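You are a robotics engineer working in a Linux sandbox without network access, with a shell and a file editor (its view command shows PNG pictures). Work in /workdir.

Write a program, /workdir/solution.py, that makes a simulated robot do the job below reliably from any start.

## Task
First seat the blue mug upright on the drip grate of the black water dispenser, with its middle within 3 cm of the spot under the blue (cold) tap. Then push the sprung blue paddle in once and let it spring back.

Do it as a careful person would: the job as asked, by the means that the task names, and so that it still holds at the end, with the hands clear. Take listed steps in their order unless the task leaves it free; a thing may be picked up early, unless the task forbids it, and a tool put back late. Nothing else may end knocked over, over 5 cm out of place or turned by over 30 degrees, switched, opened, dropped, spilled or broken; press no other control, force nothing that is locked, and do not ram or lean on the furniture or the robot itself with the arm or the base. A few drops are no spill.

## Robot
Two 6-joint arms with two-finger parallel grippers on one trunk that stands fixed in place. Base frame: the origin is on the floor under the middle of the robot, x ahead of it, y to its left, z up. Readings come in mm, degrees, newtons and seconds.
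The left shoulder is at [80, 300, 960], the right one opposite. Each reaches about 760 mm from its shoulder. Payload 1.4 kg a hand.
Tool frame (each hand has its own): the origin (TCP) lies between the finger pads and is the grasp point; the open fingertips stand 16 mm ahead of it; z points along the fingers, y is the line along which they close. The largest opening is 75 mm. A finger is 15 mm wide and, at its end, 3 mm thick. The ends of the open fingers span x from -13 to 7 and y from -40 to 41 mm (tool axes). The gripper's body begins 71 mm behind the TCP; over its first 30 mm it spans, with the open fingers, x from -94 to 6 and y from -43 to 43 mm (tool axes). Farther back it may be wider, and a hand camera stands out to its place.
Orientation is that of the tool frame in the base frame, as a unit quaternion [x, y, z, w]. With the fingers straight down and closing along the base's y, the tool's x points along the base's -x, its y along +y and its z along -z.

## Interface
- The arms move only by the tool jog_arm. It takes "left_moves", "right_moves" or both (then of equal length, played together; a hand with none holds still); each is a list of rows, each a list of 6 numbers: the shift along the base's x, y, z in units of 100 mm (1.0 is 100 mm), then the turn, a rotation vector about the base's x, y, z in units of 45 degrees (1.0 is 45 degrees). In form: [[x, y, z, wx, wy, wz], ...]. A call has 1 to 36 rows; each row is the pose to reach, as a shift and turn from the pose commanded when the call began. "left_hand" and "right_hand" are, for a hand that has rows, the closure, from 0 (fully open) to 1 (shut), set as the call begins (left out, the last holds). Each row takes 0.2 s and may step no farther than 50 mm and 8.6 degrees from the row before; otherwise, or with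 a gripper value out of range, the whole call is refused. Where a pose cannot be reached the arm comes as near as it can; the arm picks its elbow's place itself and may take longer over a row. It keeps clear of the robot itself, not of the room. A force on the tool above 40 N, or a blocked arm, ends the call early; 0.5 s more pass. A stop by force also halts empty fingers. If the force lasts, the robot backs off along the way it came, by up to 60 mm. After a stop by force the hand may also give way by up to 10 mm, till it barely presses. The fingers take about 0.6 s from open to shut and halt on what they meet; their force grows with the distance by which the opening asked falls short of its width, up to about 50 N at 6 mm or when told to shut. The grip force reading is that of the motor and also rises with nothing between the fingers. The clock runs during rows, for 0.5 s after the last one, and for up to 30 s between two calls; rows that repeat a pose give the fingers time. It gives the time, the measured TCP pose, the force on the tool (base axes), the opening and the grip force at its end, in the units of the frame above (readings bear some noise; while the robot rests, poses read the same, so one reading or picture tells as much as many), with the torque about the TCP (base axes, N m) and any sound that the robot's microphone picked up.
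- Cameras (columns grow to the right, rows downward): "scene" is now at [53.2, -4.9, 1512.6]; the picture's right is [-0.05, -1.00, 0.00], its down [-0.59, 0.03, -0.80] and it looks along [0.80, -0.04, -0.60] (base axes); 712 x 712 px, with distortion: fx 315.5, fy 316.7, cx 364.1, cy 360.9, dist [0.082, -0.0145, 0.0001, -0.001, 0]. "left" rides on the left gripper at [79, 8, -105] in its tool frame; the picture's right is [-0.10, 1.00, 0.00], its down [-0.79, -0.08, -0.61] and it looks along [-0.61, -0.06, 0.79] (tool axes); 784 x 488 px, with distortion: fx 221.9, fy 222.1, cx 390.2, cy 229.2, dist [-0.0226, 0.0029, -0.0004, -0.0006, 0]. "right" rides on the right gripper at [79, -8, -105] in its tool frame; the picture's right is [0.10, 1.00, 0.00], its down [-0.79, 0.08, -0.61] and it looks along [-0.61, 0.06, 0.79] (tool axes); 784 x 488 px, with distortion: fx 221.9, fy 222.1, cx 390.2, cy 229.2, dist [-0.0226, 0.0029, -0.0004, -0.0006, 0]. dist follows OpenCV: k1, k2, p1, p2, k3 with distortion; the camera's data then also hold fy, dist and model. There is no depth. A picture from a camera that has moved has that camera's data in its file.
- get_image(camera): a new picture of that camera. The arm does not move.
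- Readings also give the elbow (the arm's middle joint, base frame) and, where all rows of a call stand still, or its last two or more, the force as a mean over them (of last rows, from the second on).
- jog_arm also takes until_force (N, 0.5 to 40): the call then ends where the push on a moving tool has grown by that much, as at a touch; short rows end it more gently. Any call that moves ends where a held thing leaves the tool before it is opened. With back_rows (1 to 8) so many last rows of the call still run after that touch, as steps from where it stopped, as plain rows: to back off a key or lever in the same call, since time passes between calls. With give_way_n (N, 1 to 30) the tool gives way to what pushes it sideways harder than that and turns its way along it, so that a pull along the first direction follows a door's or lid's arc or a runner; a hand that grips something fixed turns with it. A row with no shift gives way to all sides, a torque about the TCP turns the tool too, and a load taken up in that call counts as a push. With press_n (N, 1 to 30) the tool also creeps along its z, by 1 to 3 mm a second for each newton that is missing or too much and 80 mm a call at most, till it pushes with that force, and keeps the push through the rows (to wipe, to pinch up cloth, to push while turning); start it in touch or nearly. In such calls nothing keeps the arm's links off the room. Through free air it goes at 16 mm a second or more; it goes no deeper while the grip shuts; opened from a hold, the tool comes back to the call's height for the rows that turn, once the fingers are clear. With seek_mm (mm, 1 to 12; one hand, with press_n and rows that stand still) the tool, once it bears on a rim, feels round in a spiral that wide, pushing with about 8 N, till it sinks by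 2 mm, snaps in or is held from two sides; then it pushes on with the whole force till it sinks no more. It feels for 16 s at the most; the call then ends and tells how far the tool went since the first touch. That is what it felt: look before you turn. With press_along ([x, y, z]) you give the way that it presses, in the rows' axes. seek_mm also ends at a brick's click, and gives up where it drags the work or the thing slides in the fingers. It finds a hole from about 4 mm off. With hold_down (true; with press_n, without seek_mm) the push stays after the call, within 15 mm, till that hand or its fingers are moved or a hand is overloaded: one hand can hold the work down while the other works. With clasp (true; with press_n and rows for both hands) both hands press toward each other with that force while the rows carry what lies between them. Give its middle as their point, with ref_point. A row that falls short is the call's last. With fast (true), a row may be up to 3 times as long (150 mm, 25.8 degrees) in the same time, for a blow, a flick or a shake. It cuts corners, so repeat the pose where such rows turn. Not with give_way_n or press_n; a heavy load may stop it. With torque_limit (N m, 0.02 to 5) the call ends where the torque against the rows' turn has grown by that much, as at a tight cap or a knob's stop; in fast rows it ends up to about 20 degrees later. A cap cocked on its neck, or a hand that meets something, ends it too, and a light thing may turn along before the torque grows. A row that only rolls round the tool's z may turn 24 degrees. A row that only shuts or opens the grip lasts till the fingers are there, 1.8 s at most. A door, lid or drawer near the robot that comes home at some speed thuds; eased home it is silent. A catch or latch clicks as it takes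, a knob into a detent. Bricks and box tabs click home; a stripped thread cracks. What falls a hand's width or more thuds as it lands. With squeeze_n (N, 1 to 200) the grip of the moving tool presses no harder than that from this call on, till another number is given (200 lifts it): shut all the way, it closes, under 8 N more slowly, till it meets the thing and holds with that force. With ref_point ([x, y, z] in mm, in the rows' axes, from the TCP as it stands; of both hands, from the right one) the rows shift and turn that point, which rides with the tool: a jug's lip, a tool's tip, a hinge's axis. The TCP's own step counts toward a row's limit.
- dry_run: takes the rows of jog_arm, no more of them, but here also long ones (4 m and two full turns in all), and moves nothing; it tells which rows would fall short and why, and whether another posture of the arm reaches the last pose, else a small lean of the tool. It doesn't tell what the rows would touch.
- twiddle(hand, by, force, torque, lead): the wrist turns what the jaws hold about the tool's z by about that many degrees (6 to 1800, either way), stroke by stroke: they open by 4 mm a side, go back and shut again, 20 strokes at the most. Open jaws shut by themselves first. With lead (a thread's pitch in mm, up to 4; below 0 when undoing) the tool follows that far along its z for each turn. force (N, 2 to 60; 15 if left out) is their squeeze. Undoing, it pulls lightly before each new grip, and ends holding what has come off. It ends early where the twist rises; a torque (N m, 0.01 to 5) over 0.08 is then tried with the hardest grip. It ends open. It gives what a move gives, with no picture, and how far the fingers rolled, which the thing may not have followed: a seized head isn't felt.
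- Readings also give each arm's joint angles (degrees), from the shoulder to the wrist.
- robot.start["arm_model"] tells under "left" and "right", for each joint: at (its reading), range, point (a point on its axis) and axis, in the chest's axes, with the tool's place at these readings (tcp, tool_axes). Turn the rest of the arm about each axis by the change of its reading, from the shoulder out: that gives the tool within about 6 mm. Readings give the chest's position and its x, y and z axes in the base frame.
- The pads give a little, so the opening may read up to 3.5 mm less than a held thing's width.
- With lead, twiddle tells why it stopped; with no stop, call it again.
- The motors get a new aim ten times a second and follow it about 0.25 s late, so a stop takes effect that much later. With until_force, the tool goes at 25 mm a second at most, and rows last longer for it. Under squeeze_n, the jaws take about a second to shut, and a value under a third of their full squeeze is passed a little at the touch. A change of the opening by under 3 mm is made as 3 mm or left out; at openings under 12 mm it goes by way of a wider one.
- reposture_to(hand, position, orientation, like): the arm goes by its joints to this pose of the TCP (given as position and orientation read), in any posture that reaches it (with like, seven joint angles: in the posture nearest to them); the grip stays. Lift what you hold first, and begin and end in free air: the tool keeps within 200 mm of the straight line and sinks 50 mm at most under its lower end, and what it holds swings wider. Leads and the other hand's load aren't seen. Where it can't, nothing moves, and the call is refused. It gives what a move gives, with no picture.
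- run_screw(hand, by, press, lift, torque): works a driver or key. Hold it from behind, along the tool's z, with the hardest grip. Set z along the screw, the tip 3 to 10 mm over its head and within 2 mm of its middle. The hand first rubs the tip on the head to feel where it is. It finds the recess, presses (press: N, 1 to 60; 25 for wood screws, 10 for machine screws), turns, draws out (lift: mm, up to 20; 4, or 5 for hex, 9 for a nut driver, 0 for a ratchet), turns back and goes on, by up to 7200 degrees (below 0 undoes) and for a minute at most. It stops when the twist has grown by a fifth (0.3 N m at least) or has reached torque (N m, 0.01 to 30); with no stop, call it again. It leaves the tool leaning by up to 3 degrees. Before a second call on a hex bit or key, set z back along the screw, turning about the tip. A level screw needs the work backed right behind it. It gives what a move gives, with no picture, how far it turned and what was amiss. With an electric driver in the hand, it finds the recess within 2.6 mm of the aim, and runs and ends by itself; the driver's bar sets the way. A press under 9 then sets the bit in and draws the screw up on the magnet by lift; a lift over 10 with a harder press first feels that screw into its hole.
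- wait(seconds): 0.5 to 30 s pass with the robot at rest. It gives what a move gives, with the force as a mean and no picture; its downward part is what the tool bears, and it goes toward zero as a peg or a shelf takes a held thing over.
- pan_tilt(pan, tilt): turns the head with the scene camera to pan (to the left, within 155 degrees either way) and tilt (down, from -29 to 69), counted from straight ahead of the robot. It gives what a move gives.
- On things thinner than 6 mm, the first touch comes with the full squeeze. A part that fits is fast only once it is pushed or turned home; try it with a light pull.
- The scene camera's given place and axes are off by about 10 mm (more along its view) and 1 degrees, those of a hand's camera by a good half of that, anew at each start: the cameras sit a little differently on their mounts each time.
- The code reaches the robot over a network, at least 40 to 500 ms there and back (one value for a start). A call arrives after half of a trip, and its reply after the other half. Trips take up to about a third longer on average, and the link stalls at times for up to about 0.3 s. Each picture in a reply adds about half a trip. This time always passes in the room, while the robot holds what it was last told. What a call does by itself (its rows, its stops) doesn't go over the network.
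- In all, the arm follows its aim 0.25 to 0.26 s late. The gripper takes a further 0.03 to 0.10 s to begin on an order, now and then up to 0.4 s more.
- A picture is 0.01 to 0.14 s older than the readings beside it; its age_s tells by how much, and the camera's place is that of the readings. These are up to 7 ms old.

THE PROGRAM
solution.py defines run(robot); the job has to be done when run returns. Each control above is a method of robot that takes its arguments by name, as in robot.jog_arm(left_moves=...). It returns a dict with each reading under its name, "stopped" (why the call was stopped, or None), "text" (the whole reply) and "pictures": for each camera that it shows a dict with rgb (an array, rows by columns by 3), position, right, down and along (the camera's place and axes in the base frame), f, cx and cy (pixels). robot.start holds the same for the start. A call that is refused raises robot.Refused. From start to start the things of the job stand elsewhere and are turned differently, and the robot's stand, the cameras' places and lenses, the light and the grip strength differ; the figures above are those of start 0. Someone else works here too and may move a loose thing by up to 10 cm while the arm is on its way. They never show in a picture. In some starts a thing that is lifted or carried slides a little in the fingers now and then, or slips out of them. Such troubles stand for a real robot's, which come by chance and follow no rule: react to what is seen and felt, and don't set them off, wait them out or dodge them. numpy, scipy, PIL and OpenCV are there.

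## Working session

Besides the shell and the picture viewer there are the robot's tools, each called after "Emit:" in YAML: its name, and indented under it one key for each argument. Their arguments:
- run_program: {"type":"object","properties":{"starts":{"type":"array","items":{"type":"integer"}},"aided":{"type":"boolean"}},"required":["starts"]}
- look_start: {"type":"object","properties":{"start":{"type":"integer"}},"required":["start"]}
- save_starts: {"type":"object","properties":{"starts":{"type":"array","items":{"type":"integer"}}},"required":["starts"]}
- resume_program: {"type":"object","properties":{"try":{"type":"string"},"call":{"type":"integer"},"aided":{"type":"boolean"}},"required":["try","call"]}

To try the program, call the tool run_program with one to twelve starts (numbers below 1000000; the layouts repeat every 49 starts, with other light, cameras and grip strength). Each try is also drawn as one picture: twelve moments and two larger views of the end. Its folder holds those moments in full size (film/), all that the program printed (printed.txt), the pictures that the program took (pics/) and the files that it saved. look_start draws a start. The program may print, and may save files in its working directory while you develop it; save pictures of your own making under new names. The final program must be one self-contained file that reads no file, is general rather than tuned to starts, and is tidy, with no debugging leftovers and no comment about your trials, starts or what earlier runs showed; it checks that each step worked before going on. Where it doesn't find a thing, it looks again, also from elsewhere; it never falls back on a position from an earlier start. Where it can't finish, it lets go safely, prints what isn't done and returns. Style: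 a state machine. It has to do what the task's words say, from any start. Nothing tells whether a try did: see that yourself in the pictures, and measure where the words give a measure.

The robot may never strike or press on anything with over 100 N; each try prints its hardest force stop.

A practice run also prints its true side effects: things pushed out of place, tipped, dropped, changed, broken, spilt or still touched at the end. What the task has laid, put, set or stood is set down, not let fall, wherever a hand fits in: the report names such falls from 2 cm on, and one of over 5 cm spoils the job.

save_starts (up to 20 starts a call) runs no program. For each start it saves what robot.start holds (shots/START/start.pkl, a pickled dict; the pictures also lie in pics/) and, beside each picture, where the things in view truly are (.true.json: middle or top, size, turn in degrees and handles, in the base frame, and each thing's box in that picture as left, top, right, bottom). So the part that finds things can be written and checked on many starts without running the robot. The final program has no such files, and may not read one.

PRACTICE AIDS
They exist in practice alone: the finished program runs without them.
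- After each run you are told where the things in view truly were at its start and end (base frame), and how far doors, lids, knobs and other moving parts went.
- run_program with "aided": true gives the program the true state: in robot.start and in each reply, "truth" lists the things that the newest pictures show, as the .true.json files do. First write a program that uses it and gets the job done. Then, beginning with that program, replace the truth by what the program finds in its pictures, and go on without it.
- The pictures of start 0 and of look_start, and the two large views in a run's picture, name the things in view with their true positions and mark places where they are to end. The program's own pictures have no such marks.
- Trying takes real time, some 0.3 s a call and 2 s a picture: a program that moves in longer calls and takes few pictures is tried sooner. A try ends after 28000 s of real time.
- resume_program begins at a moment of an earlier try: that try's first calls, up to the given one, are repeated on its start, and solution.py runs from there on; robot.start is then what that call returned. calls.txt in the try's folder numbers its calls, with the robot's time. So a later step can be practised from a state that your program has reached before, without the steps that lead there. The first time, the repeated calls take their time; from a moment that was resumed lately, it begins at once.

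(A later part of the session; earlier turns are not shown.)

Emit:
run_program:
  starts: [300,301,302,303,304,305,306,307,308,309,310,311]

```text
start 300: the program ran to its end; ended at 94 s after 61 calls; force stops 0; side effects: none; picture: runs/049_start300/film.png
truly, at the start (base frame, mm): mug middle [630.0, -44.0, 973.0], turned -88.0 degrees; cold water drip grate top [781.0, 42.0, 965.0], turned -88.0 degrees; cold water paddle middle [727.0, 40.0, 1189.0], turned to -0.0 degrees (shut 0.0, open 9.0); cup lid middle [750.0, 375.0, 936.0], turned 100.0 degrees; cup lid middle [750.0, 375.0, 945.0], turned 24.0 degrees; cup lid middle [750.0, 375.0, 954.0], turned 136.0 degrees; cup lid middle [750.0, 375.0, 963.0], turned 83.0 degrees; cup lid middle [750.0, 375.0, 972.0], turned 169.0 degrees; cup lid middle [750.0, 375.0, 981.0], turned -158.0 degrees; cup lid middle [750.0, 375.0, 990.0], turned -57.0 degrees; cup lid middle [750.0, 375.0, 999.0], turned -157.0 degrees; cup lid middle [750.0, 375.0, 1008.0], turned -131.0 degrees; cup lid middle [750.0, 375.0, 1016.0], turned 130.0 degrees; cup lid middle [750.0, 375.0, 1025.0], turned -128.0 degrees; cup lid middle [750.0, 375.0, 1034.0], turned 101.0 degrees; cup lid middle [750.0, 375.0, 1043.0], turned 173.0 degrees
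truly, at the end (base frame, mm): mug middle [762.0, 55.0, 1013.0], turned 167.0 degrees; cold water drip grate top [781.0, 42.0, 965.0], turned -88.0 degrees; cold water paddle middle [727.0, 40.0, 1189.0], turned to -0.0 degrees (shut 0.0, open 9.0); cup lid middle [750.0, 375.0, 1079.0], turned -23.0 degrees; cup lid middle [750.0, 375.0, 1070.0], turned -170.0 degrees; cup lid middle [750.0, 375.0, 1061.0], turned -167.0 degrees; cup lid middle [750.0, 375.0, 1052.0], turned 60.0 degrees; cup lid middle [750.0, 375.0, 1043.0], turned 173.0 degrees; cup lid middle [750.0, 375.0, 1034.0], turned 101.0 degrees; cup lid middle [750.0, 375.0, 1025.0], turned -128.0 degrees; cup lid middle [750.0, 375.0, 1016.0], turned 130.0 degrees; cup lid middle [750.0, 375.0, 1008.0], turned -131.0 degrees; cup lid middle [750.0, 375.0, 999.0], turned -157.0 degrees; cup lid middle [750.0, 375.0, 990.0], turned -57.0 degrees; cup lid middle [750.0, 375.0, 981.0], turned -158.0 degrees; cup lid middle [750.0, 375.0, 972.0], turned 169.0 degrees
truly, parts that move: cold water paddle turns from 0 (shut) to 9 (open) degrees: -0 at the start, -0 to 9 on the way, -0 at the end; coffee drawer slides from 0 (shut) to 360 (open) mm: 0 at the start, 0 to 0 on the way, 0 at the end; hot water paddle turns from 0 (shut) to 9 (open) degrees: -0 at the start, -0 to -0 on the way, -0 at the end; hot water safety key slides from 0 (shut) to 3 (open) mm: -0 at the start, -0 to -0 on the way, -0 at the end; carafe regular key slides from 0 (shut) to 3 (open) mm: -0 at the start, -0 to -0 on the way, -0 at the end; large regular key slides from 0 (shut) to 3 (open) mm: -0 at the start, -0 to -0 on the way, -0 at the end; small regular key slides from 0 (shut) to 3 (open) mm: -0 at the start, -0 to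 -0 on the way, -0 at the end; coffee stop key slides from 0 (shut) to 3 (open) mm: -0 at the start, -0 to -0 on the way, -0 at the end
Done: the mug stands under the cold tap, and the paddle was pushed once.

start 301: the program ran to its end; ended at 81 s after 55 calls; force stops 0; side effects: none; picture: runs/049_start301/film.png
truly, at the start (base frame, mm): mug middle [613.0, -510.0, 970.0], turned -84.0 degrees; cold water drip grate top [722.0, -89.0, 962.0], turned -84.0 degrees; cold water paddle middle [668.0, -95.0, 1186.0], turned to -0.0 degrees (shut 0.0, open 9.0); cup lid middle [668.0, 241.0, 933.0], turned 104.0 degrees; cup lid middle [668.0, 241.0, 942.0], turned 28.0 degrees; cup lid middle [668.0, 241.0, 951.0], turned 140.0 degrees; cup lid middle [668.0, 241.0, 960.0], turned 87.0 degrees; cup lid middle [668.0, 241.0, 969.0], turned 173.0 degrees; cup lid middle [668.0, 241.0, 978.0], turned -154.0 degrees; cup lid middle [668.0, 241.0, 987.0], turned -53.0 degrees; cup lid middle [668.0, 241.0, 996.0], turned -153.0 degrees; cup lid middle [668.0, 241.0, 1005.0], turned -127.0 degrees; cup lid middle [668.0, 241.0, 1013.0], turned 134.0 degrees; cup lid middle [668.0, 241.0, 1022.0], turned -124.0 degrees; cup lid middle [668.0, 241.0, 1031.0], turned 105.0 degrees; cup lid middle [668.0, 241.0, 1040.0], turned 177.0 degrees
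truly, at the end (base frame, mm): mug middle [710.0, -87.0, 1010.0], turned -162.0 degrees; cold water drip grate top [722.0, -89.0, 962.0], turned -84.0 degrees; cold water paddle middle [668.0, -95.0, 1186.0], turned to -0.0 degrees (shut 0.0, open 9.0); creamer cup middle [693.0, 475.0, 998.0], turned 124.0 degrees; creamer cup middle [690.0, 511.0, 993.0], turned 6.0 degrees; tea sachet middle [583.0, 725.0, 963.0], turned -84.0 degrees; creamer cup middle [702.0, 534.0, 1017.0], turned -63.0 degrees; tea sachet middle [587.0, 725.0, 963.0], turned -84.0 degrees; tea sachet middle [592.0, 726.0, 963.0], turned -84.0 degrees; cup lid middle [668.0, 241.0, 1076.0], turned -19.0 degrees; cup lid middle [668.0, 241.0, 1067.0], turned -166.0 degrees; cup lid middle [668.0, 241.0, 1058.0], turned -163.0 degrees; cup lid middle [668.0, 241.0, 1049.0], turned 64.0 degrees; cup lid middle [668.0, 241.0, 1040.0], turned 177.0 degrees; cup lid middle [668.0, 241.0, 1031.0], turned 105.0 degrees; cup lid middle [668.0, 241.0, 1022.0], turned -124.0 degrees
truly, parts that move: cold water paddle turns from 0 (shut) to 9 (open) degrees: -0 at the start, -0 to 8.7 on the way, -0 at the end; hot water paddle turns from 0 (shut) to 9 (open) degrees: -0 at the start, -0 to -0 on the way, -0 at the end; hot water safety key slides from 0 (shut) to 3 (open) mm: -0 at the start, -0 to -0 on the way, -0 at the end; carafe regular key slides from 0 (shut) to 3 (open) mm: -0 at the start, -0 to -0 on the way, -0 at the end; coffee drawer slides from 0 (shut) to 360 (open) mm: 0 at the start, 0 to 0 on the way, 0 at the end; juice drawer slides from 0 (shut) to 360 (open) mm: 0 at the start, 0 to 0 on the way, 0 at the end; carafe decaf key slides from 0 (shut) to 3 (open) mm: -0 at the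 start, -0 to -0 on the way, -0 at the end; large decaf key slides from 0 (shut) to 3 (open) mm: -0 at the start, -0 to -0 on the way, -0 at the end
Done: the mug stands under the cold tap, and the paddle was pushed once.

start 302: the program ran to its end; ended at 86 s after 61 calls; force stops 0; side effects: none; picture: runs/049_start302/film.png
truly, at the start (base frame, mm): mug middle [476.0, -254.0, 972.0], turned -88.0 degrees; cold water drip grate top [601.0, 136.0, 965.0], turned -88.0 degrees; cold water paddle middle [547.0, 134.0, 1188.0], turned to -0.0 degrees (shut 0.0, open 9.0); cup drawer middle [597.0, 308.0, 759.0], slid to 0.0 (shut 0.0, open 360.0); cup lid middle [572.0, 469.0, 936.0], turned 100.0 degrees; cup lid middle [572.0, 469.0, 944.0], turned 24.0 degrees; cup lid middle [572.0, 469.0, 953.0], turned 136.0 degrees; cup lid middle [573.0, 469.0, 962.0], turned 83.0 degrees; cup lid middle [573.0, 469.0, 971.0], turned 169.0 degrees; cup lid middle [573.0, 469.0, 980.0], turned -158.0 degrees; cup lid middle [573.0, 469.0, 989.0], turned -57.0 degrees; cup lid middle [573.0, 469.0, 998.0], turned -157.0 degrees; cup lid middle [573.0, 469.0, 1007.0], turned -132.0 degrees; cup lid middle [573.0, 469.0, 1016.0], turned 129.0 degrees; cup lid middle [573.0, 469.0, 1025.0], turned -128.0 degrees; cup lid middle [573.0, 469.0, 1033.0], turned 101.0 degrees
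truly, at the end (base frame, mm): mug middle [592.0, 138.0, 1012.0], turned -166.0 degrees; cold water drip grate top [601.0, 136.0, 965.0], turned -88.0 degrees; cold water paddle middle [547.0, 134.0, 1188.0], turned to -0.0 degrees (shut 0.0, open 9.0); cup lid middle [573.0, 469.0, 1078.0], turned -24.0 degrees; cup lid middle [573.0, 469.0, 1069.0], turned -171.0 degrees; cup lid middle [573.0, 469.0, 1060.0], turned -167.0 degrees; cup lid middle [573.0, 469.0, 1051.0], turned 59.0 degrees; cup lid middle [573.0, 469.0, 1042.0], turned 173.0 degrees; cup lid middle [573.0, 469.0, 1033.0], turned 101.0 degrees; cup lid middle [573.0, 469.0, 1025.0], turned -128.0 degrees; cup lid middle [573.0, 469.0, 1016.0], turned 129.0 degrees; cup lid middle [573.0, 469.0, 1007.0], turned -132.0 degrees; cup lid middle [573.0, 469.0, 998.0], turned -157.0 degrees; cup lid middle [573.0, 469.0, 989.0], turned -57.0 degrees; cup lid middle [573.0, 469.0, 980.0], turned -158.0 degrees; cup lid middle [573.0, 469.0, 971.0], turned 169.0 degrees
truly, parts that move: cold water paddle turns from 0 (shut) to 9 (open) degrees: -0 at the start, -0 to 8.9 on the way, -0 at the end; cup drawer slides from 0 (shut) to 360 (open) mm: 0 at the start, 0 to 0 on the way, 0 at the end; hot water paddle turns from 0 (shut) to 9 (open) degrees: -0 at the start, -0 to -0 on the way, -0 at the end; coffee drawer slides from 0 (shut) to 360 (open) mm: 0 at the start, 0 to 0 on the way, 0 at the end; hot water safety key slides from 0 (shut) to 3 (open) mm: -0 at the start, -0 to -0 on the way, -0 at the end; carafe regular key slides from 0 (shut) to 3 (open) mm: -0 at the start, -0 to -0 on the way, -0 at the end; large regular key slides from 0 (shut) to 3 (open) mm: -0 at the start, -0 to -0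 on the way, -0 at the end; small regular key slides from 0 (shut) to 3 (open) mm: -0 at the start, -0 to -0 on the way, -0 at the end
Done: the mug stands under the cold tap, and the paddle was pushed once.

start 303: the program ran to its end; ended at 78 s after 53 calls; force stops 0; side effects: none; picture: runs/049_start303/film.png
truly, at the start (base frame, mm): mug middle [561.0, -61.0, 974.0], turned -86.0 degrees; cold water drip grate top [733.0, 24.0, 966.0], turned -86.0 degrees; cold water paddle middle [679.0, 20.0, 1190.0], turned to -0.0 degrees (shut 0.0, open 9.0); cup lid middle [689.0, 355.0, 937.0], turned 102.0 degrees; cup lid middle [689.0, 355.0, 946.0], turned 26.0 degrees; cup lid middle [689.0, 355.0, 955.0], turned 138.0 degrees; cup lid middle [689.0, 355.0, 964.0], turned 85.0 degrees; cup lid middle [689.0, 355.0, 973.0], turned 171.0 degrees; cup lid middle [689.0, 355.0, 982.0], turned -155.0 degrees; cup lid middle [690.0, 356.0, 991.0], turned -55.0 degrees; cup lid middle [690.0, 356.0, 1000.0], turned -155.0 degrees; cup lid middle [690.0, 356.0, 1009.0], turned -129.0 degrees; cup lid middle [690.0, 356.0, 1018.0], turned 132.0 degrees; cup lid middle [690.0, 356.0, 1026.0], turned -126.0 degrees; cup lid middle [690.0, 356.0, 1035.0], turned 103.0 degrees; cup lid middle [690.0, 356.0, 1044.0], turned 175.0 degrees
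truly, at the end (base frame, mm): mug middle [724.0, 28.0, 1014.0], turned -165.0 degrees; cold water drip grate top [733.0, 24.0, 966.0], turned -86.0 degrees; cold water paddle middle [679.0, 20.0, 1190.0], turned to -0.0 degrees (shut 0.0, open 9.0); cup lid middle [690.0, 356.0, 1080.0], turned -21.0 degrees; cup lid middle [689.0, 356.0, 1071.0], turned -168.0 degrees; cup lid middle [690.0, 356.0, 1062.0], turned -165.0 degrees; cup lid middle [690.0, 356.0, 1053.0], turned 62.0 degrees; cup lid middle [690.0, 356.0, 1044.0], turned 175.0 degrees; cup lid middle [690.0, 356.0, 1035.0], turned 103.0 degrees; cup lid middle [690.0, 356.0, 1026.0], turned -126.0 degrees; cup lid middle [690.0, 356.0, 1018.0], turned 132.0 degrees; cup lid middle [690.0, 356.0, 1009.0], turned -129.0 degrees; cup lid middle [690.0, 356.0, 1000.0], turned -155.0 degrees; cup lid middle [690.0, 356.0, 991.0], turned -55.0 degrees; cup lid middle [689.0, 355.0, 982.0], turned -155.0 degrees; cup lid middle [689.0, 355.0, 973.0], turned 171.0 degrees
truly, parts that move: cold water paddle turns from 0 (shut) to 9 (open) degrees: -0 at the start, -0 to 9 on the way, -0 at the end; coffee drawer slides from 0 (shut) to 360 (open) mm: 0 at the start, 0 to 0 on the way, 0 at the end; hot water paddle turns from 0 (shut) to 9 (open) degrees: -0 at the start, -0 to -0 on the way, -0 at the end; hot water safety key slides from 0 (shut) to 3 (open) mm: -0 at the start, -0 to -0 on the way, -0 at the end; carafe regular key slides from 0 (shut) to 3 (open) mm: -0 at the start, -0 to -0 on the way, -0 at the end; large regular key slides from 0 (shut) to 3 (open) mm: -0 at the start, -0 to -0 on the way, -0 at the end; cup drawer slides from 0 (shut) to 360 (open) mm: 0 at the start, 0 to 0 on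 the way, 0 at the end; small regular key slides from 0 (shut) to 3 (open) mm: -0 at the start, -0 to -0 on the way, -0 at the end
Done: the mug stands under the cold tap, and the paddle was pushed once.

start 304: the program ran to its end; ended at 117 s after 77 calls; force stops 0; side effects: none; picture: runs/049_start304/film.png
truly, at the start (base frame, mm): mug middle [626.0, -108.0, 965.0], turned -84.0 degrees; cold water drip grate top [775.0, 16.0, 958.0], turned -84.0 degrees; cold water paddle middle [721.0, 11.0, 1181.0], turned to -0.0 degrees (shut 0.0, open 9.0); cup lid middle [723.0, 347.0, 929.0], turned 103.0 degrees; cup lid middle [723.0, 347.0, 938.0], turned 28.0 degrees; cup lid middle [723.0, 347.0, 946.0], turned 140.0 degrees; cup lid middle [723.0, 347.0, 955.0], turned 86.0 degrees; cup lid middle [723.0, 347.0, 964.0], turned 172.0 degrees; cup lid middle [723.0, 347.0, 973.0], turned -154.0 degrees; cup lid middle [723.0, 347.0, 982.0], turned -54.0 degrees; cup lid middle [723.0, 347.0, 991.0], turned -153.0 degrees; cup lid middle [723.0, 347.0, 1000.0], turned -128.0 degrees; cup lid middle [723.0, 347.0, 1009.0], turned 133.0 degrees; cup lid middle [723.0, 347.0, 1018.0], turned -124.0 degrees; cup lid middle [723.0, 347.0, 1027.0], turned 105.0 degrees; cup lid middle [723.0, 347.0, 1035.0], turned 176.0 degrees
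truly, at the end (base frame, mm): mug middle [759.0, 23.0, 1005.0], turned 171.0 degrees; cold water drip grate top [775.0, 16.0, 958.0], turned -84.0 degrees; cold water paddle middle [721.0, 11.0, 1181.0], turned to -0.0 degrees (shut 0.0, open 9.0); cup lid middle [723.0, 347.0, 1071.0], turned -20.0 degrees; cup lid middle [723.0, 347.0, 1062.0], turned -167.0 degrees; cup lid middle [723.0, 347.0, 1053.0], turned -163.0 degrees; cup lid middle [723.0, 347.0, 1044.0], turned 63.0 degrees; cup lid middle [723.0, 347.0, 1035.0], turned 176.0 degrees; cup lid middle [723.0, 347.0, 1027.0], turned 105.0 degrees; cup lid middle [723.0, 347.0, 1018.0], turned -124.0 degrees; cup lid middle [723.0, 347.0, 1009.0], turned 133.0 degrees; cup lid middle [723.0, 347.0, 1000.0], turned -128.0 degrees; cup lid middle [723.0, 347.0, 991.0], turned -153.0 degrees
truly, parts that move: cold water paddle turns from 0 (shut) to 9 (open) degrees: -0 at the start, -0 to 9 on the way, -0 at the end; coffee drawer slides from 0 (shut) to 360 (open) mm: 0 at the start, 0 to 0 on the way, 0 at the end; hot water paddle turns from 0 (shut) to 9 (open) degrees: -0 at the start, -0 to -0 on the way, -0 at the end; hot water safety key slides from 0 (shut) to 3 (open) mm: -0 at the start, -0 to -0 on the way, -0 at the end; carafe regular key slides from 0 (shut) to 3 (open) mm: -0 at the start, -0 to -0 on the way, -0 at the end; large regular key slides from 0 (shut) to 3 (open) mm: -0 at the start, -0 to -0 on the way, -0 at the end; small regular key slides from 0 (shut) to 3 (open) mm: -0 at the start, -0 to -0 on the way, -0 at the end; coffee stop key slides from 0 (shut) to 3 (open) mm: -0 at the start, -0 to -0 on the way, -0 at the end
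Done: the mug stands under the cold tap, and the paddle was pushed once.

start 305: the program ran to its end; ended at 91 s after 61 calls; force stops 0; side effects: none; picture: runs/049_start305/film.png
truly, at the start (base frame, mm): mug middle [538.0, -132.0, 979.0], turned -88.0 degrees; cold water drip grate top [692.0, 189.0, 971.0], turned -88.0 degrees; cold water paddle middle [638.0, 187.0, 1195.0], turned to -0.0 degrees (shut 0.0, open 9.0); stirrer pot middle [705.0, -400.0, 999.0], turned -108.0 degrees; stirrer middle [702.0, -415.0, 1000.0], turned 120.0 degrees; stirrer middle [708.0, -430.0, 1004.0], turned 100.0 degrees; stirrer middle [732.0, -414.0, 1004.0], turned 152.0 degrees; coffee drawer middle [705.0, -82.0, 766.0], slid to 0.0 (shut 0.0, open 360.0); cup drawer middle [686.0, 361.0, 766.0], slid to 0.0 (shut 0.0, open 360.0); juice drawer middle [724.0, -521.0, 766.0], slid to 0.0 (shut 0.0, open 360.0); cup lid middle [660.0, 522.0, 942.0], turned 100.0 degrees; cup lid middle [660.0, 522.0, 951.0], turned 24.0 degrees; cup lid middle [660.0, 522.0, 960.0], turned 136.0 degrees; cup lid middle [660.0, 522.0, 969.0], turned 83.0 degrees; cup lid middle [660.0, 522.0, 978.0], turned 169.0 degrees; cup lid middle [660.0, 522.0, 987.0], turned -157.0 degrees
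truly, at the end (base frame, mm): mug middle [683.0, 187.0, 1019.0], turned -168.0 degrees; cold water paddle middle [638.0, 187.0, 1195.0], turned to -0.0 degrees (shut 0.0, open 9.0); cup lid middle [660.0, 522.0, 1085.0], turned -23.0 degrees; cup lid middle [660.0, 522.0, 1076.0], turned -170.0 degrees; cup lid middle [660.0, 522.0, 1067.0], turned -166.0 degrees; cup lid middle [660.0, 522.0, 1058.0], turned 60.0 degrees; cup lid middle [660.0, 522.0, 1049.0], turned 173.0 degrees; cup lid middle [660.0, 522.0, 1040.0], turned 102.0 degrees; cup lid middle [660.0, 522.0, 1031.0], turned -127.0 degrees; cup lid middle [660.0, 522.0, 1022.0], turned 130.0 degrees; cup lid middle [660.0, 522.0, 1013.0], turned -131.0 degrees; cup lid middle [660.0, 522.0, 1004.0], turned -157.0 degrees; cup lid middle [660.0, 522.0, 995.0], turned -57.0 degrees; hot water paddle middle [634.0, 291.0, 1195.0], turned to -0.0 degrees (shut 0.0, open 9.0); cup lid middle [660.0, 522.0, 987.0], turned -157.0 degrees; cup lid middle [660.0, 522.0, 978.0], turned 169.0 degrees
truly, parts that move: cold water paddle turns from 0 (shut) to 9 (open) degrees: -0 at the start, -0 to 8.8 on the way, -0 at the end; coffee drawer slides from 0 (shut) to 360 (open) mm: 0 at the start, 0 to 0 on the way, 0 at the end; cup drawer slides from 0 (shut) to 360 (open) mm: 0 at the start, 0 to 0 on the way, 0 at the end; juice drawer slides from 0 (shut) to 360 (open) mm: 0 at the start, 0 to 0 on the way, 0 at the end; hot water paddle turns from 0 (shut) to 9 (open) degrees: -0 at the start, -0 to -0 on the way, -0 at the end; hot water safety key slides from 0 (shut) to 3 (open) mm: -0 at the start, -0 to -0 on the way, -0 at the end; carafe regular key slides from 0 (shut) to 3 (open) mm: -0 at the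 start, -0 to -0 on the way, -0 at the end; coffee stop key slides from 0 (shut) to 3 (open) mm: -0 at the start, -0 to -0 on the way, -0 at the end
Done: the mug stands under the cold tap, and the paddle was pushed once.

start 306: the program ran to its end; ended at 84 s after 57 calls; force stops 0; side effects: none; picture: runs/049_start306/film.png
truly, at the start (base frame, mm): mug middle [567.0, -163.0, 979.0], turned -93.0 degrees; cold water drip grate top [717.0, 208.0, 971.0], turned -93.0 degrees; cold water paddle middle [663.0, 212.0, 1195.0], turned to -0.0 degrees (shut 0.0, open 9.0); cup drawer middle [728.0, 381.0, 766.0], slid to 0.0 (shut 0.0, open 360.0); stirrer pot middle [669.0, -379.0, 999.0], turned -113.0 degrees; stirrer middle [665.0, -393.0, 1000.0], turned 114.0 degrees; stirrer middle [669.0, -409.0, 1004.0], turned 95.0 degrees; cup lid middle [718.0, 543.0, 942.0], turned 94.0 degrees; cup lid middle [718.0, 543.0, 951.0], turned 18.0 degrees; cup lid middle [718.0, 543.0, 960.0], turned 131.0 degrees; cup lid middle [718.0, 543.0, 969.0], turned 77.0 degrees; hot water paddle middle [669.0, 315.0, 1195.0], turned to -0.0 degrees (shut 0.0, open 9.0); cup lid middle [718.0, 543.0, 978.0], turned 163.0 degrees; cup lid middle [718.0, 543.0, 987.0], turned -163.0 degrees; stirrer middle [695.0, -396.0, 1004.0], turned 146.0 degrees; cup lid middle [718.0, 543.0, 996.0], turned -63.0 degrees
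truly, at the end (base frame, mm): mug middle [710.0, 206.0, 1019.0], turned -173.0 degrees; cold water drip grate top [717.0, 208.0, 971.0], turned -93.0 degrees; cold water paddle middle [663.0, 212.0, 1195.0], turned to -0.0 degrees (shut 0.0, open 9.0); plastic tumbler middle [549.0, -720.0, 1063.0], turned 123.0 degrees; plastic tumbler middle [549.0, -720.0, 1078.0], turned -57.0 degrees; plastic tumbler middle [549.0, -720.0, 1047.0], turned 159.0 degrees; plastic tumbler middle [549.0, -720.0, 1094.0], turned -57.0 degrees; plastic tumbler middle [549.0, -720.0, 1031.0], turned 159.0 degrees; plastic tumbler middle [549.0, -720.0, 1110.0], turned 159.0 degrees; plastic tumbler middle [549.0, -720.0, 1015.0], turned 15.0 degrees; plastic tumbler middle [549.0, -720.0, 1126.0], turned 159.0 degrees; plastic tumbler middle [549.0, -720.0, 999.0], turned -21.0 degrees; plastic tumbler middle [549.0, -720.0, 1142.0], turned -165.0 degrees; plastic tumbler middle [549.0, -720.0, 983.0], turned -165.0 degrees; plastic tumbler middle [549.0, -720.0, 1158.0], turned 159.0 degrees; stirrer middle [665.0, -393.0, 1000.0], turned 114.0 degrees
truly, parts that move: cold water paddle turns from 0 (shut) to 9 (open) degrees: -0 at the start, -0 to 9 on the way, -0 at the end; cup drawer slides from 0 (shut) to 360 (open) mm: 0 at the start, 0 to 0 on the way, 0 at the end; hot water paddle turns from 0 (shut) to 9 (open) degrees: -0 at the start, -0 to -0 on the way, -0 at the end; hot water safety key slides from 0 (shut) to 3 (open) mm: -0 at the start, -0 to -0 on the way, -0 at the end; carafe regular key slides from 0 (shut) to 3 (open) mm: -0 at the start, -0 to -0 on the way, -0 at the end; large regular key slides from 0 (shut) to 3 (open) mm: -0 at the start, -0 to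 -0 on the way, -0 at the end; small regular key slides from 0 (shut) to 3 (open) mm: -0 at the start, -0 to -0 on the way, -0 at the end; coffee drawer slides from 0 (shut) to 360 (open) mm: 0 at the start, 0 to 0 on the way, 0 at the end
Done: the mug stands under the cold tap, and the paddle was pushed once.

start 307: the program ran to its end; ended at 96 s after 64 calls; force stops 0; side effects: none; picture: runs/049_start307/film.png
truly, at the start (base frame, mm): mug middle [695.0, -36.0, 977.0], turned -50.0 degrees; cold water drip grate top [754.0, 162.0, 970.0], turned -50.0 degrees; cold water paddle middle [713.0, 128.0, 1193.0], turned to -0.0 degrees (shut 0.0, open 9.0); creamer cup middle [420.0, 617.0, 1005.0], turned 158.0 degrees; creamer cup middle [397.0, 646.0, 1001.0], turned 39.0 degrees; creamer cup middle [374.0, 682.0, 1005.0], turned 19.0 degrees; creamer cup middle [394.0, 672.0, 1024.0], turned -29.0 degrees; creamer cup middle [458.0, 616.0, 1001.0], turned 25.0 degrees; creamer cup middle [435.0, 649.0, 991.0], turned -57.0 degrees; creamer cup middle [451.0, 640.0, 1020.0], turned -23.0 degrees; creamer cup middle [412.0, 679.0, 991.0], turned -136.0 degrees; creamer cup middle [430.0, 673.0, 1017.0], turned 50.0 degrees; cup lid middle [528.0, 408.0, 1030.0], turned -90.0 degrees; cup lid middle [528.0, 408.0, 1039.0], turned 139.0 degrees; cup lid middle [528.0, 408.0, 1021.0], turned 167.0 degrees; cup lid middle [528.0, 408.0, 1048.0], turned -150.0 degrees
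truly, at the end (base frame, mm): mug middle [732.0, 163.0, 1017.0], turned -156.0 degrees; cold water paddle middle [713.0, 128.0, 1193.0], turned to -0.0 degrees (shut 0.0, open 9.0); cup lid middle [528.0, 408.0, 1083.0], turned 14.0 degrees; cup lid middle [528.0, 408.0, 1074.0], turned -133.0 degrees; cup lid middle [528.0, 408.0, 1065.0], turned -129.0 degrees; cup lid middle [528.0, 408.0, 1056.0], turned 97.0 degrees; cup lid middle [528.0, 408.0, 1048.0], turned -150.0 degrees; cup lid middle [528.0, 408.0, 1039.0], turned 139.0 degrees; cup lid middle [528.0, 408.0, 1030.0], turned -90.0 degrees; cup lid middle [528.0, 408.0, 1021.0], turned 167.0 degrees; cup lid middle [528.0, 408.0, 1012.0], turned -94.0 degrees; cup lid middle [528.0, 408.0, 1003.0], turned -119.0 degrees; hot water paddle middle [646.0, 208.0, 1193.0], turned to -0.0 degrees (shut 0.0, open 9.0); hot water safety key middle [643.0, 205.0, 1292.0], slid to -0.0 (shut 0.0, open 3.0); cup caddy middle [586.0, 450.0, 1036.0], turned -50.0 degrees; paper cup middle [593.0, 525.0, 1057.0], turned 22.0 degrees
truly, parts that move: cold water paddle turns from 0 (shut) to 9 (open) degrees: -0 at the start, -0 to 9 on the way, -0 at the end; hot water paddle turns from 0 (shut) to 9 (open) degrees: -0 at the start, -0 to -0 on the way, -0 at the end; coffee drawer slides from 0 (shut) to 360 (open) mm: 0 at the start, 0 to 0 on the way, 0 at the end; hot water safety key slides from 0 (shut) to 3 (open) mm: -0 at the start, -0 to -0 on the way, -0 at the end; cup drawer slides from 0 (shut) to 360 (open) mm: 0 at the start, 0 to 0 on the way, 0 at the end; carafe regular key slides from 0 (shut) to 3 (open) mm: -0 at the start, -0 to -0 on the way, -0 at the end; large regular key slides from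 0 (shut) to 3 (open) mm: -0 at the start, -0 to -0 on the way, -0 at the end; small regular key slides from 0 (shut) to 3 (open) mm: -0 at the start, -0 to -0 on the way, -0 at the end
Done: the mug stands under the cold tap, and the paddle was pushed once.

start 308: the program ran to its end; ended at 74 s after 53 calls; force stops 0; side effects: none; picture: runs/049_start308/film.png
truly, at the start (base frame, mm): mug middle [561.0, 140.0, 977.0], turned -91.0 degrees; cold water drip grate top [685.0, -8.0, 969.0], turned -91.0 degrees; cold water paddle middle [631.0, -7.0, 1193.0], turned to -0.0 degrees (shut 0.0, open 9.0); cup lid middle [670.0, 326.0, 940.0], turned 97.0 degrees; cup lid middle [670.0, 326.0, 949.0], turned 21.0 degrees; cup lid middle [670.0, 326.0, 958.0], turned 133.0 degrees; cup lid middle [670.0, 326.0, 967.0], turned 80.0 degrees; cup lid middle [670.0, 326.0, 976.0], turned 166.0 degrees; cup lid middle [670.0, 326.0, 985.0], turned -160.0 degrees; cup lid middle [670.0, 326.0, 994.0], turned -60.0 degrees; cup lid middle [670.0, 326.0, 1003.0], turned -160.0 degrees; cup lid middle [670.0, 326.0, 1011.0], turned -134.0 degrees; cup lid middle [670.0, 326.0, 1020.0], turned 127.0 degrees; cup lid middle [670.0, 326.0, 1029.0], turned -130.0 degrees; cup lid middle [670.0, 326.0, 1038.0], turned 99.0 degrees; coffee drawer middle [683.0, -279.0, 764.0], slid to 0.0 (shut 0.0, open 360.0)
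truly, at the end (base frame, mm): mug middle [681.0, -5.0, 1017.0], turned -176.0 degrees; cold water drip grate top [685.0, -8.0, 969.0], turned -91.0 degrees; cold water paddle middle [631.0, -7.0, 1193.0], turned to -0.0 degrees (shut 0.0, open 9.0); stirrer pot middle [666.0, -597.0, 997.0], turned -111.0 degrees; stirrer middle [662.0, -611.0, 998.0], turned 117.0 degrees; cup lid middle [670.0, 326.0, 1083.0], turned -26.0 degrees; cup lid middle [670.0, 326.0, 1074.0], turned -173.0 degrees; stirrer middle [667.0, -627.0, 1003.0], turned 97.0 degrees; cup lid middle [670.0, 326.0, 1065.0], turned -169.0 degrees; cup lid middle [670.0, 326.0, 1056.0], turned 57.0 degrees; cup lid middle [670.0, 326.0, 1047.0], turned 170.0 degrees; cup lid middle [670.0, 326.0, 1038.0], turned 99.0 degrees; cup lid middle [670.0, 326.0, 1029.0], turned -130.0 degrees; cup lid middle [670.0, 326.0, 1020.0], turned 127.0 degrees; cup lid middle [670.0, 326.0, 1011.0], turned -134.0 degrees; cup lid middle [670.0, 326.0, 1003.0], turned -160.0 degrees
truly, parts that move: cold water paddle turns from 0 (shut) to 9 (open) degrees: -0 at the start, -0 to 9 on the way, -0 at the end; coffee drawer slides from 0 (shut) to 360 (open) mm: 0 at the start, 0 to 0 on the way, 0 at the end; hot water paddle turns from 0 (shut) to 9 (open) degrees: -0 at the start, -0 to -0 on the way, -0 at the end; hot water safety key slides from 0 (shut) to 3 (open) mm: -0 at the start, -0 to -0 on the way, -0 at the end; cup drawer slides from 0 (shut) to 360 (open) mm: 0 at the start, 0 to 0 on the way, 0 at the end; carafe regular key slides from 0 (shut) to 3 (open) mm: -0 at the start, -0 to -0 on the way, -0 at the end; large regular key slides from 0 (shut) to 3 (open) mm: -0 at the start, -0 to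 -0 on the way, -0 at the end; small regular key slides from 0 (shut) to 3 (open) mm: -0 at the start, -0 to -0 on the way, -0 at the end
Done: the mug stands under the cold tap, and the paddle was pushed once.

start 309: the program ran to its end; ended at 88 s after 53 calls; force stops 0; side effects: none; picture: runs/049_start309/film.png
truly, at the start (base frame, mm): mug middle [530.0, 156.0, 973.0], turned -86.0 degrees; cold water drip grate top [713.0, 95.0, 965.0], turned -86.0 degrees; cold water paddle middle [659.0, 91.0, 1189.0], turned to -0.0 degrees (shut 0.0, open 9.0); cup lid middle [671.0, 427.0, 936.0], turned 102.0 degrees; cup lid middle [671.0, 427.0, 945.0], turned 26.0 degrees; cup lid middle [671.0, 427.0, 954.0], turned 138.0 degrees; cup lid middle [671.0, 427.0, 963.0], turned 85.0 degrees; cup lid middle [671.0, 427.0, 972.0], turned 171.0 degrees; cup lid middle [671.0, 427.0, 981.0], turned -156.0 degrees; cup lid middle [671.0, 427.0, 990.0], turned -55.0 degrees; cup lid middle [671.0, 427.0, 999.0], turned -155.0 degrees; cup lid middle [671.0, 427.0, 1008.0], turned -129.0 degrees; cup lid middle [671.0, 427.0, 1016.0], turned 132.0 degrees; cup drawer middle [702.0, 267.0, 760.0], slid to 0.0 (shut 0.0, open 360.0); cup lid middle [671.0, 427.0, 1025.0], turned -126.0 degrees; cup lid middle [671.0, 427.0, 1034.0], turned 103.0 degrees
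truly, at the end (base frame, mm): mug middle [706.0, 90.0, 1013.0], turned -167.0 degrees; cold water drip grate top [713.0, 95.0, 965.0], turned -86.0 degrees; cold water paddle middle [659.0, 91.0, 1189.0], turned to -0.0 degrees (shut 0.0, open 9.0); cup lid middle [671.0, 427.0, 1079.0], turned -21.0 degrees; cup lid middle [671.0, 427.0, 1070.0], turned -168.0 degrees; cup lid middle [671.0, 427.0, 1061.0], turned -165.0 degrees; cup lid middle [671.0, 427.0, 1052.0], turned 61.0 degrees; cup lid middle [671.0, 427.0, 1043.0], turned 175.0 degrees; cup lid middle [671.0, 427.0, 1034.0], turned 103.0 degrees; cup lid middle [671.0, 427.0, 1025.0], turned -126.0 degrees; cup lid middle [671.0, 427.0, 1016.0], turned 132.0 degrees; cup lid middle [671.0, 427.0, 1008.0], turned -129.0 degrees; cup lid middle [671.0, 427.0, 999.0], turned -155.0 degrees; cup lid middle [671.0, 427.0, 990.0], turned -55.0 degrees; cup lid middle [671.0, 427.0, 981.0], turned -156.0 degrees; cup lid middle [671.0, 427.0, 972.0], turned 171.0 degrees
truly, parts that move: cold water paddle turns from 0 (shut) to 9 (open) degrees: -0 at the start, -0 to 8.2 on the way, -0 at the end; cup drawer slides from 0 (shut) to 360 (open) mm: 0 at the start, 0 to 0 on the way, 0 at the end; coffee drawer slides from 0 (shut) to 360 (open) mm: 0 at the start, 0 to 0 on the way, 0 at the end; hot water paddle turns from 0 (shut) to 9 (open) degrees: -0 at the start, -0 to -0 on the way, -0 at the end; hot water safety key slides from 0 (shut) to 3 (open) mm: -0 at the start, -0 to -0 on the way, -0 at the end; carafe regular key slides from 0 (shut) to 3 (open) mm: -0 at the start, -0 to -0 on the way, -0 at the end; large regular key slides from 0 (shut) to 3 (open) mm: -0 at the start, -0 to -0 on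 the way, -0 at the end; small regular key slides from 0 (shut) to 3 (open) mm: -0 at the start, -0 to -0 on the way, -0 at the end
Done: the mug stands under the cold tap, and the paddle was pushed once.

start 310: the program ran to its end; ended at 114 s after 86 calls; force stops 0; side effects: none; picture: runs/049_start310/film.png
truly, at the start (base frame, mm): mug middle [523.0, -77.0, 973.0], turned -90.0 degrees; cold water drip grate top [641.0, -22.0, 965.0], turned -90.0 degrees; cold water paddle middle [587.0, -22.0, 1189.0], turned to -0.0 degrees (shut 0.0, open 9.0); cup lid middle [625.0, 312.0, 936.0], turned 97.0 degrees; cup lid middle [625.0, 312.0, 945.0], turned 22.0 degrees; cup lid middle [625.0, 312.0, 954.0], turned 134.0 degrees; cup lid middle [625.0, 312.0, 963.0], turned 80.0 degrees; cup lid middle [625.0, 312.0, 972.0], turned 166.0 degrees; cup lid middle [625.0, 312.0, 981.0], turned -160.0 degrees; cup lid middle [625.0, 312.0, 989.0], turned -60.0 degrees; cup lid middle [625.0, 312.0, 998.0], turned -159.0 degrees; cup lid middle [625.0, 312.0, 1007.0], turned -134.0 degrees; cup lid middle [625.0, 312.0, 1016.0], turned 127.0 degrees; cup lid middle [625.0, 312.0, 1025.0], turned -130.0 degrees; cup lid middle [625.0, 312.0, 1034.0], turned 99.0 degrees; cup lid middle [625.0, 312.0, 1043.0], turned 170.0 degrees
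truly, at the end (base frame, mm): mug middle [632.0, -19.0, 1013.0], turned -170.0 degrees; cold water drip grate top [641.0, -22.0, 965.0], turned -90.0 degrees; cold water paddle middle [587.0, -22.0, 1189.0], turned to -0.0 degrees (shut 0.0, open 9.0); cup lid middle [625.0, 312.0, 1079.0], turned -26.0 degrees; cup lid middle [625.0, 312.0, 1070.0], turned -173.0 degrees; cup lid middle [625.0, 312.0, 1061.0], turned -169.0 degrees; cup lid middle [625.0, 312.0, 1052.0], turned 57.0 degrees; cup lid middle [625.0, 312.0, 1043.0], turned 170.0 degrees; cup lid middle [625.0, 312.0, 1034.0], turned 99.0 degrees; cup lid middle [625.0, 312.0, 1025.0], turned -130.0 degrees; cup lid middle [625.0, 312.0, 1016.0], turned 127.0 degrees; cup lid middle [625.0, 312.0, 1007.0], turned -134.0 degrees; cup lid middle [625.0, 312.0, 998.0], turned -159.0 degrees; stirrer pot middle [624.0, -611.0, 993.0], turned -110.0 degrees; cup lid middle [625.0, 312.0, 989.0], turned -60.0 degrees; stirrer middle [621.0, -625.0, 994.0], turned 117.0 degrees
truly, parts that move: cold water paddle turns from 0 (shut) to 9 (open) degrees: -0 at the start, -0 to 8.2 on the way, -0 at the end; coffee drawer slides from 0 (shut) to 360 (open) mm: 0 at the start, 0 to 0 on the way, 0 at the end; hot water paddle turns from 0 (shut) to 9 (open) degrees: -0 at the start, -0 to -0 on the way, -0 at the end; hot water safety key slides from 0 (shut) to 3 (open) mm: -0 at the start, -0 to -0 on the way, -0 at the end; carafe regular key slides from 0 (shut) to 3 (open) mm: -0 at the start, -0 to -0 on the way, -0 at the end; cup drawer slides from 0 (shut) to 360 (open) mm: 0 at the start, 0 to 0 on the way, 0 at the end; large regular key slides from 0 (shut) to 3 (open) mm: -0 at the start, -0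 to -0 on the way, -0 at the end
Done: the mug stands under the cold tap, and the paddle was pushed once.

start 311: the program ran to its end; ended at 105 s after 77 calls; force stops 0; side effects: none; picture: runs/049_start311/film.png
truly, at the start (base frame, mm): mug middle [515.0, 20.0, 971.0], turned -84.0 degrees; cold water drip grate top [667.0, 2.0, 964.0], turned -84.0 degrees; cold water paddle middle [613.0, -4.0, 1187.0], turned to -0.0 degrees (shut 0.0, open 9.0); cup lid middle [612.0, 332.0, 934.0], turned 104.0 degrees; cup lid middle [612.0, 332.0, 943.0], turned 28.0 degrees; cup lid middle [612.0, 332.0, 952.0], turned 140.0 degrees; cup lid middle [612.0, 332.0, 961.0], turned 87.0 degrees; cup lid middle [612.0, 332.0, 970.0], turned 173.0 degrees; cup lid middle [612.0, 332.0, 979.0], turned -153.0 degrees; cup lid middle [612.0, 332.0, 988.0], turned -53.0 degrees; cup lid middle [612.0, 332.0, 997.0], turned -153.0 degrees; coffee drawer middle [698.0, -268.0, 758.0], slid to 0.0 (shut 0.0, open 360.0); cup lid middle [612.0, 332.0, 1006.0], turned -127.0 degrees; cup lid middle [612.0, 332.0, 1015.0], turned 134.0 degrees; cup lid middle [612.0, 332.0, 1023.0], turned -124.0 degrees; cup lid middle [612.0, 332.0, 1032.0], turned 105.0 degrees
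truly, at the end (base frame, mm): mug middle [660.0, 0.0, 1011.0], turned -163.0 degrees; cold water drip grate top [667.0, 2.0, 964.0], turned -84.0 degrees; cold water paddle middle [613.0, -4.0, 1187.0], turned to -0.0 degrees (shut 0.0, open 9.0); cup lid middle [612.0, 332.0, 1077.0], turned -19.0 degrees; cup lid middle [612.0, 332.0, 1068.0], turned -166.0 degrees; cup lid middle [612.0, 332.0, 1059.0], turned -163.0 degrees; cup lid middle [612.0, 332.0, 1050.0], turned 64.0 degrees; cup lid middle [612.0, 332.0, 1041.0], turned 177.0 degrees; cup lid middle [612.0, 332.0, 1032.0], turned 105.0 degrees; cup lid middle [612.0, 332.0, 1023.0], turned -124.0 degrees; cup lid middle [612.0, 332.0, 1015.0], turned 134.0 degrees; cup lid middle [612.0, 332.0, 1006.0], turned -127.0 degrees; cup lid middle [612.0, 332.0, 997.0], turned -153.0 degrees; cup lid middle [612.0, 332.0, 988.0], turned -53.0 degrees; cup lid middle [612.0, 332.0, 979.0], turned -153.0 degrees; cup lid middle [612.0, 332.0, 970.0], turned 173.0 degrees
truly, parts that move: cold water paddle turns from 0 (shut) to 9 (open) degrees: -0 at the start, -0 to 9 on the way, -0 at the end; coffee drawer slides from 0 (shut) to 360 (open) mm: 0 at the start, 0 to 0 on the way, 0 at the end; hot water paddle turns from 0 (shut) to 9 (open) degrees: -0 at the start, -0 to -0 on the way, -0 at the end; hot water safety key slides from 0 (shut) to 3 (open) mm: -0 at the start, -0 to -0 on the way, -0 at the end; cup drawer slides from 0 (shut) to 360 (open) mm: 0 at the start, 0 to 0 on the way, 0 at the end; carafe regular key slides from 0 (shut) to 3 (open) mm: -0 at the start, -0 to -0 on the way, -0 at the end; large regular key slides from 0 (shut) to 3 (open) mm: -0 at the start, -0 to -0 on the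 way, -0 at the end
Done: the mug stands under the cold tap, and the paddle was pushed once.
```

View /workdir/runs/049_start310/film.png

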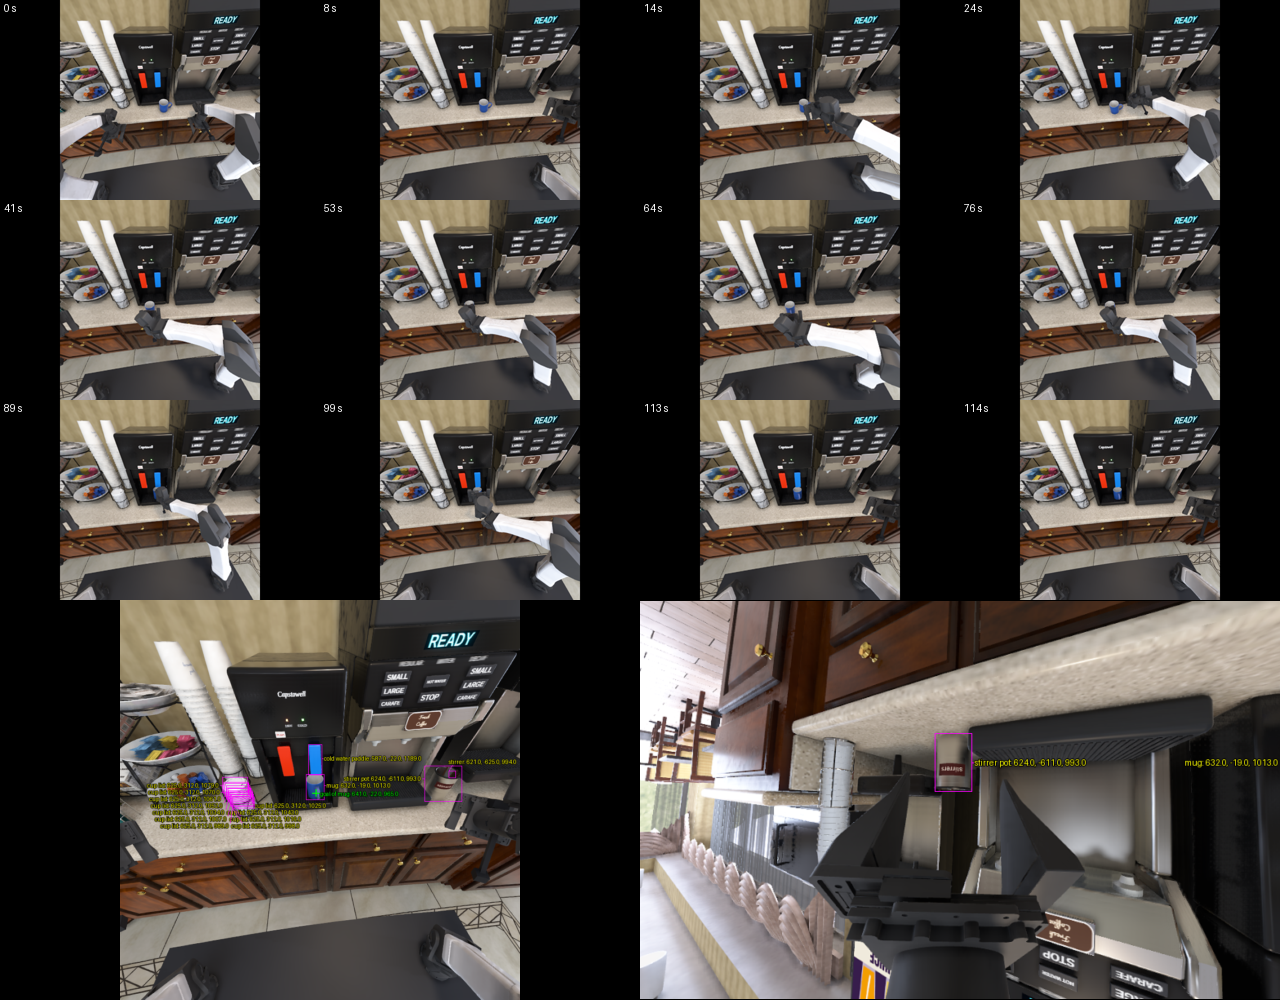

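```bash
cd /workdir && cat > dev/t20.py <<'E'
# contact sheet of the hand pictures of runs
import sys,glob,cv2,numpy as np
rows=[]
for r in sys.argv[1:]:
    fs=[f for f in sorted(glob.glob(f'/workdir/runs/{r}/pics/*.png')+glob.glob(f'/workdir/runs/{r}/pics/*.jpg')) if 'scene' not in f and '/000_' not in f]
    ims=[]
    for f in fs:
        im=np.ascontiguousarray(cv2.imread(f)[::-1,::-1][100:400,242:542]); im=cv2.resize(im,(150,150),interpolation=cv2.INTER_AREA)
        cv2.putText(im,r[-3:]+' '+f.split('/')[-1][:5],(2,12),0,.42,(0,255,255),1); ims.append(im)
    while len(ims)%11: ims.append(np.zeros_like(ims[0]))
    rows+=[np.hstack(ims[i:i+11]) for i in range(0,len(ims),11)]
cv2.imwrite('/workdir/dev/o.png',np.vstack(rows))
E
python3 dev/t20.py 049_start304 049_start310 049_start311; for r in runs/049*; do echo $r $(ls $r/pics | grep -v json | grep -vc scene); done
```

```text
runs/049_start300 21
runs/049_start301 19
runs/049_start302 22
runs/049_start303 19
runs/049_start304 26
runs/049_start305 20
runs/049_start306 20
runs/049_start307 23
runs/049_start308 19
runs/049_start309 19
runs/049_start310 29
runs/049_start311 27
```

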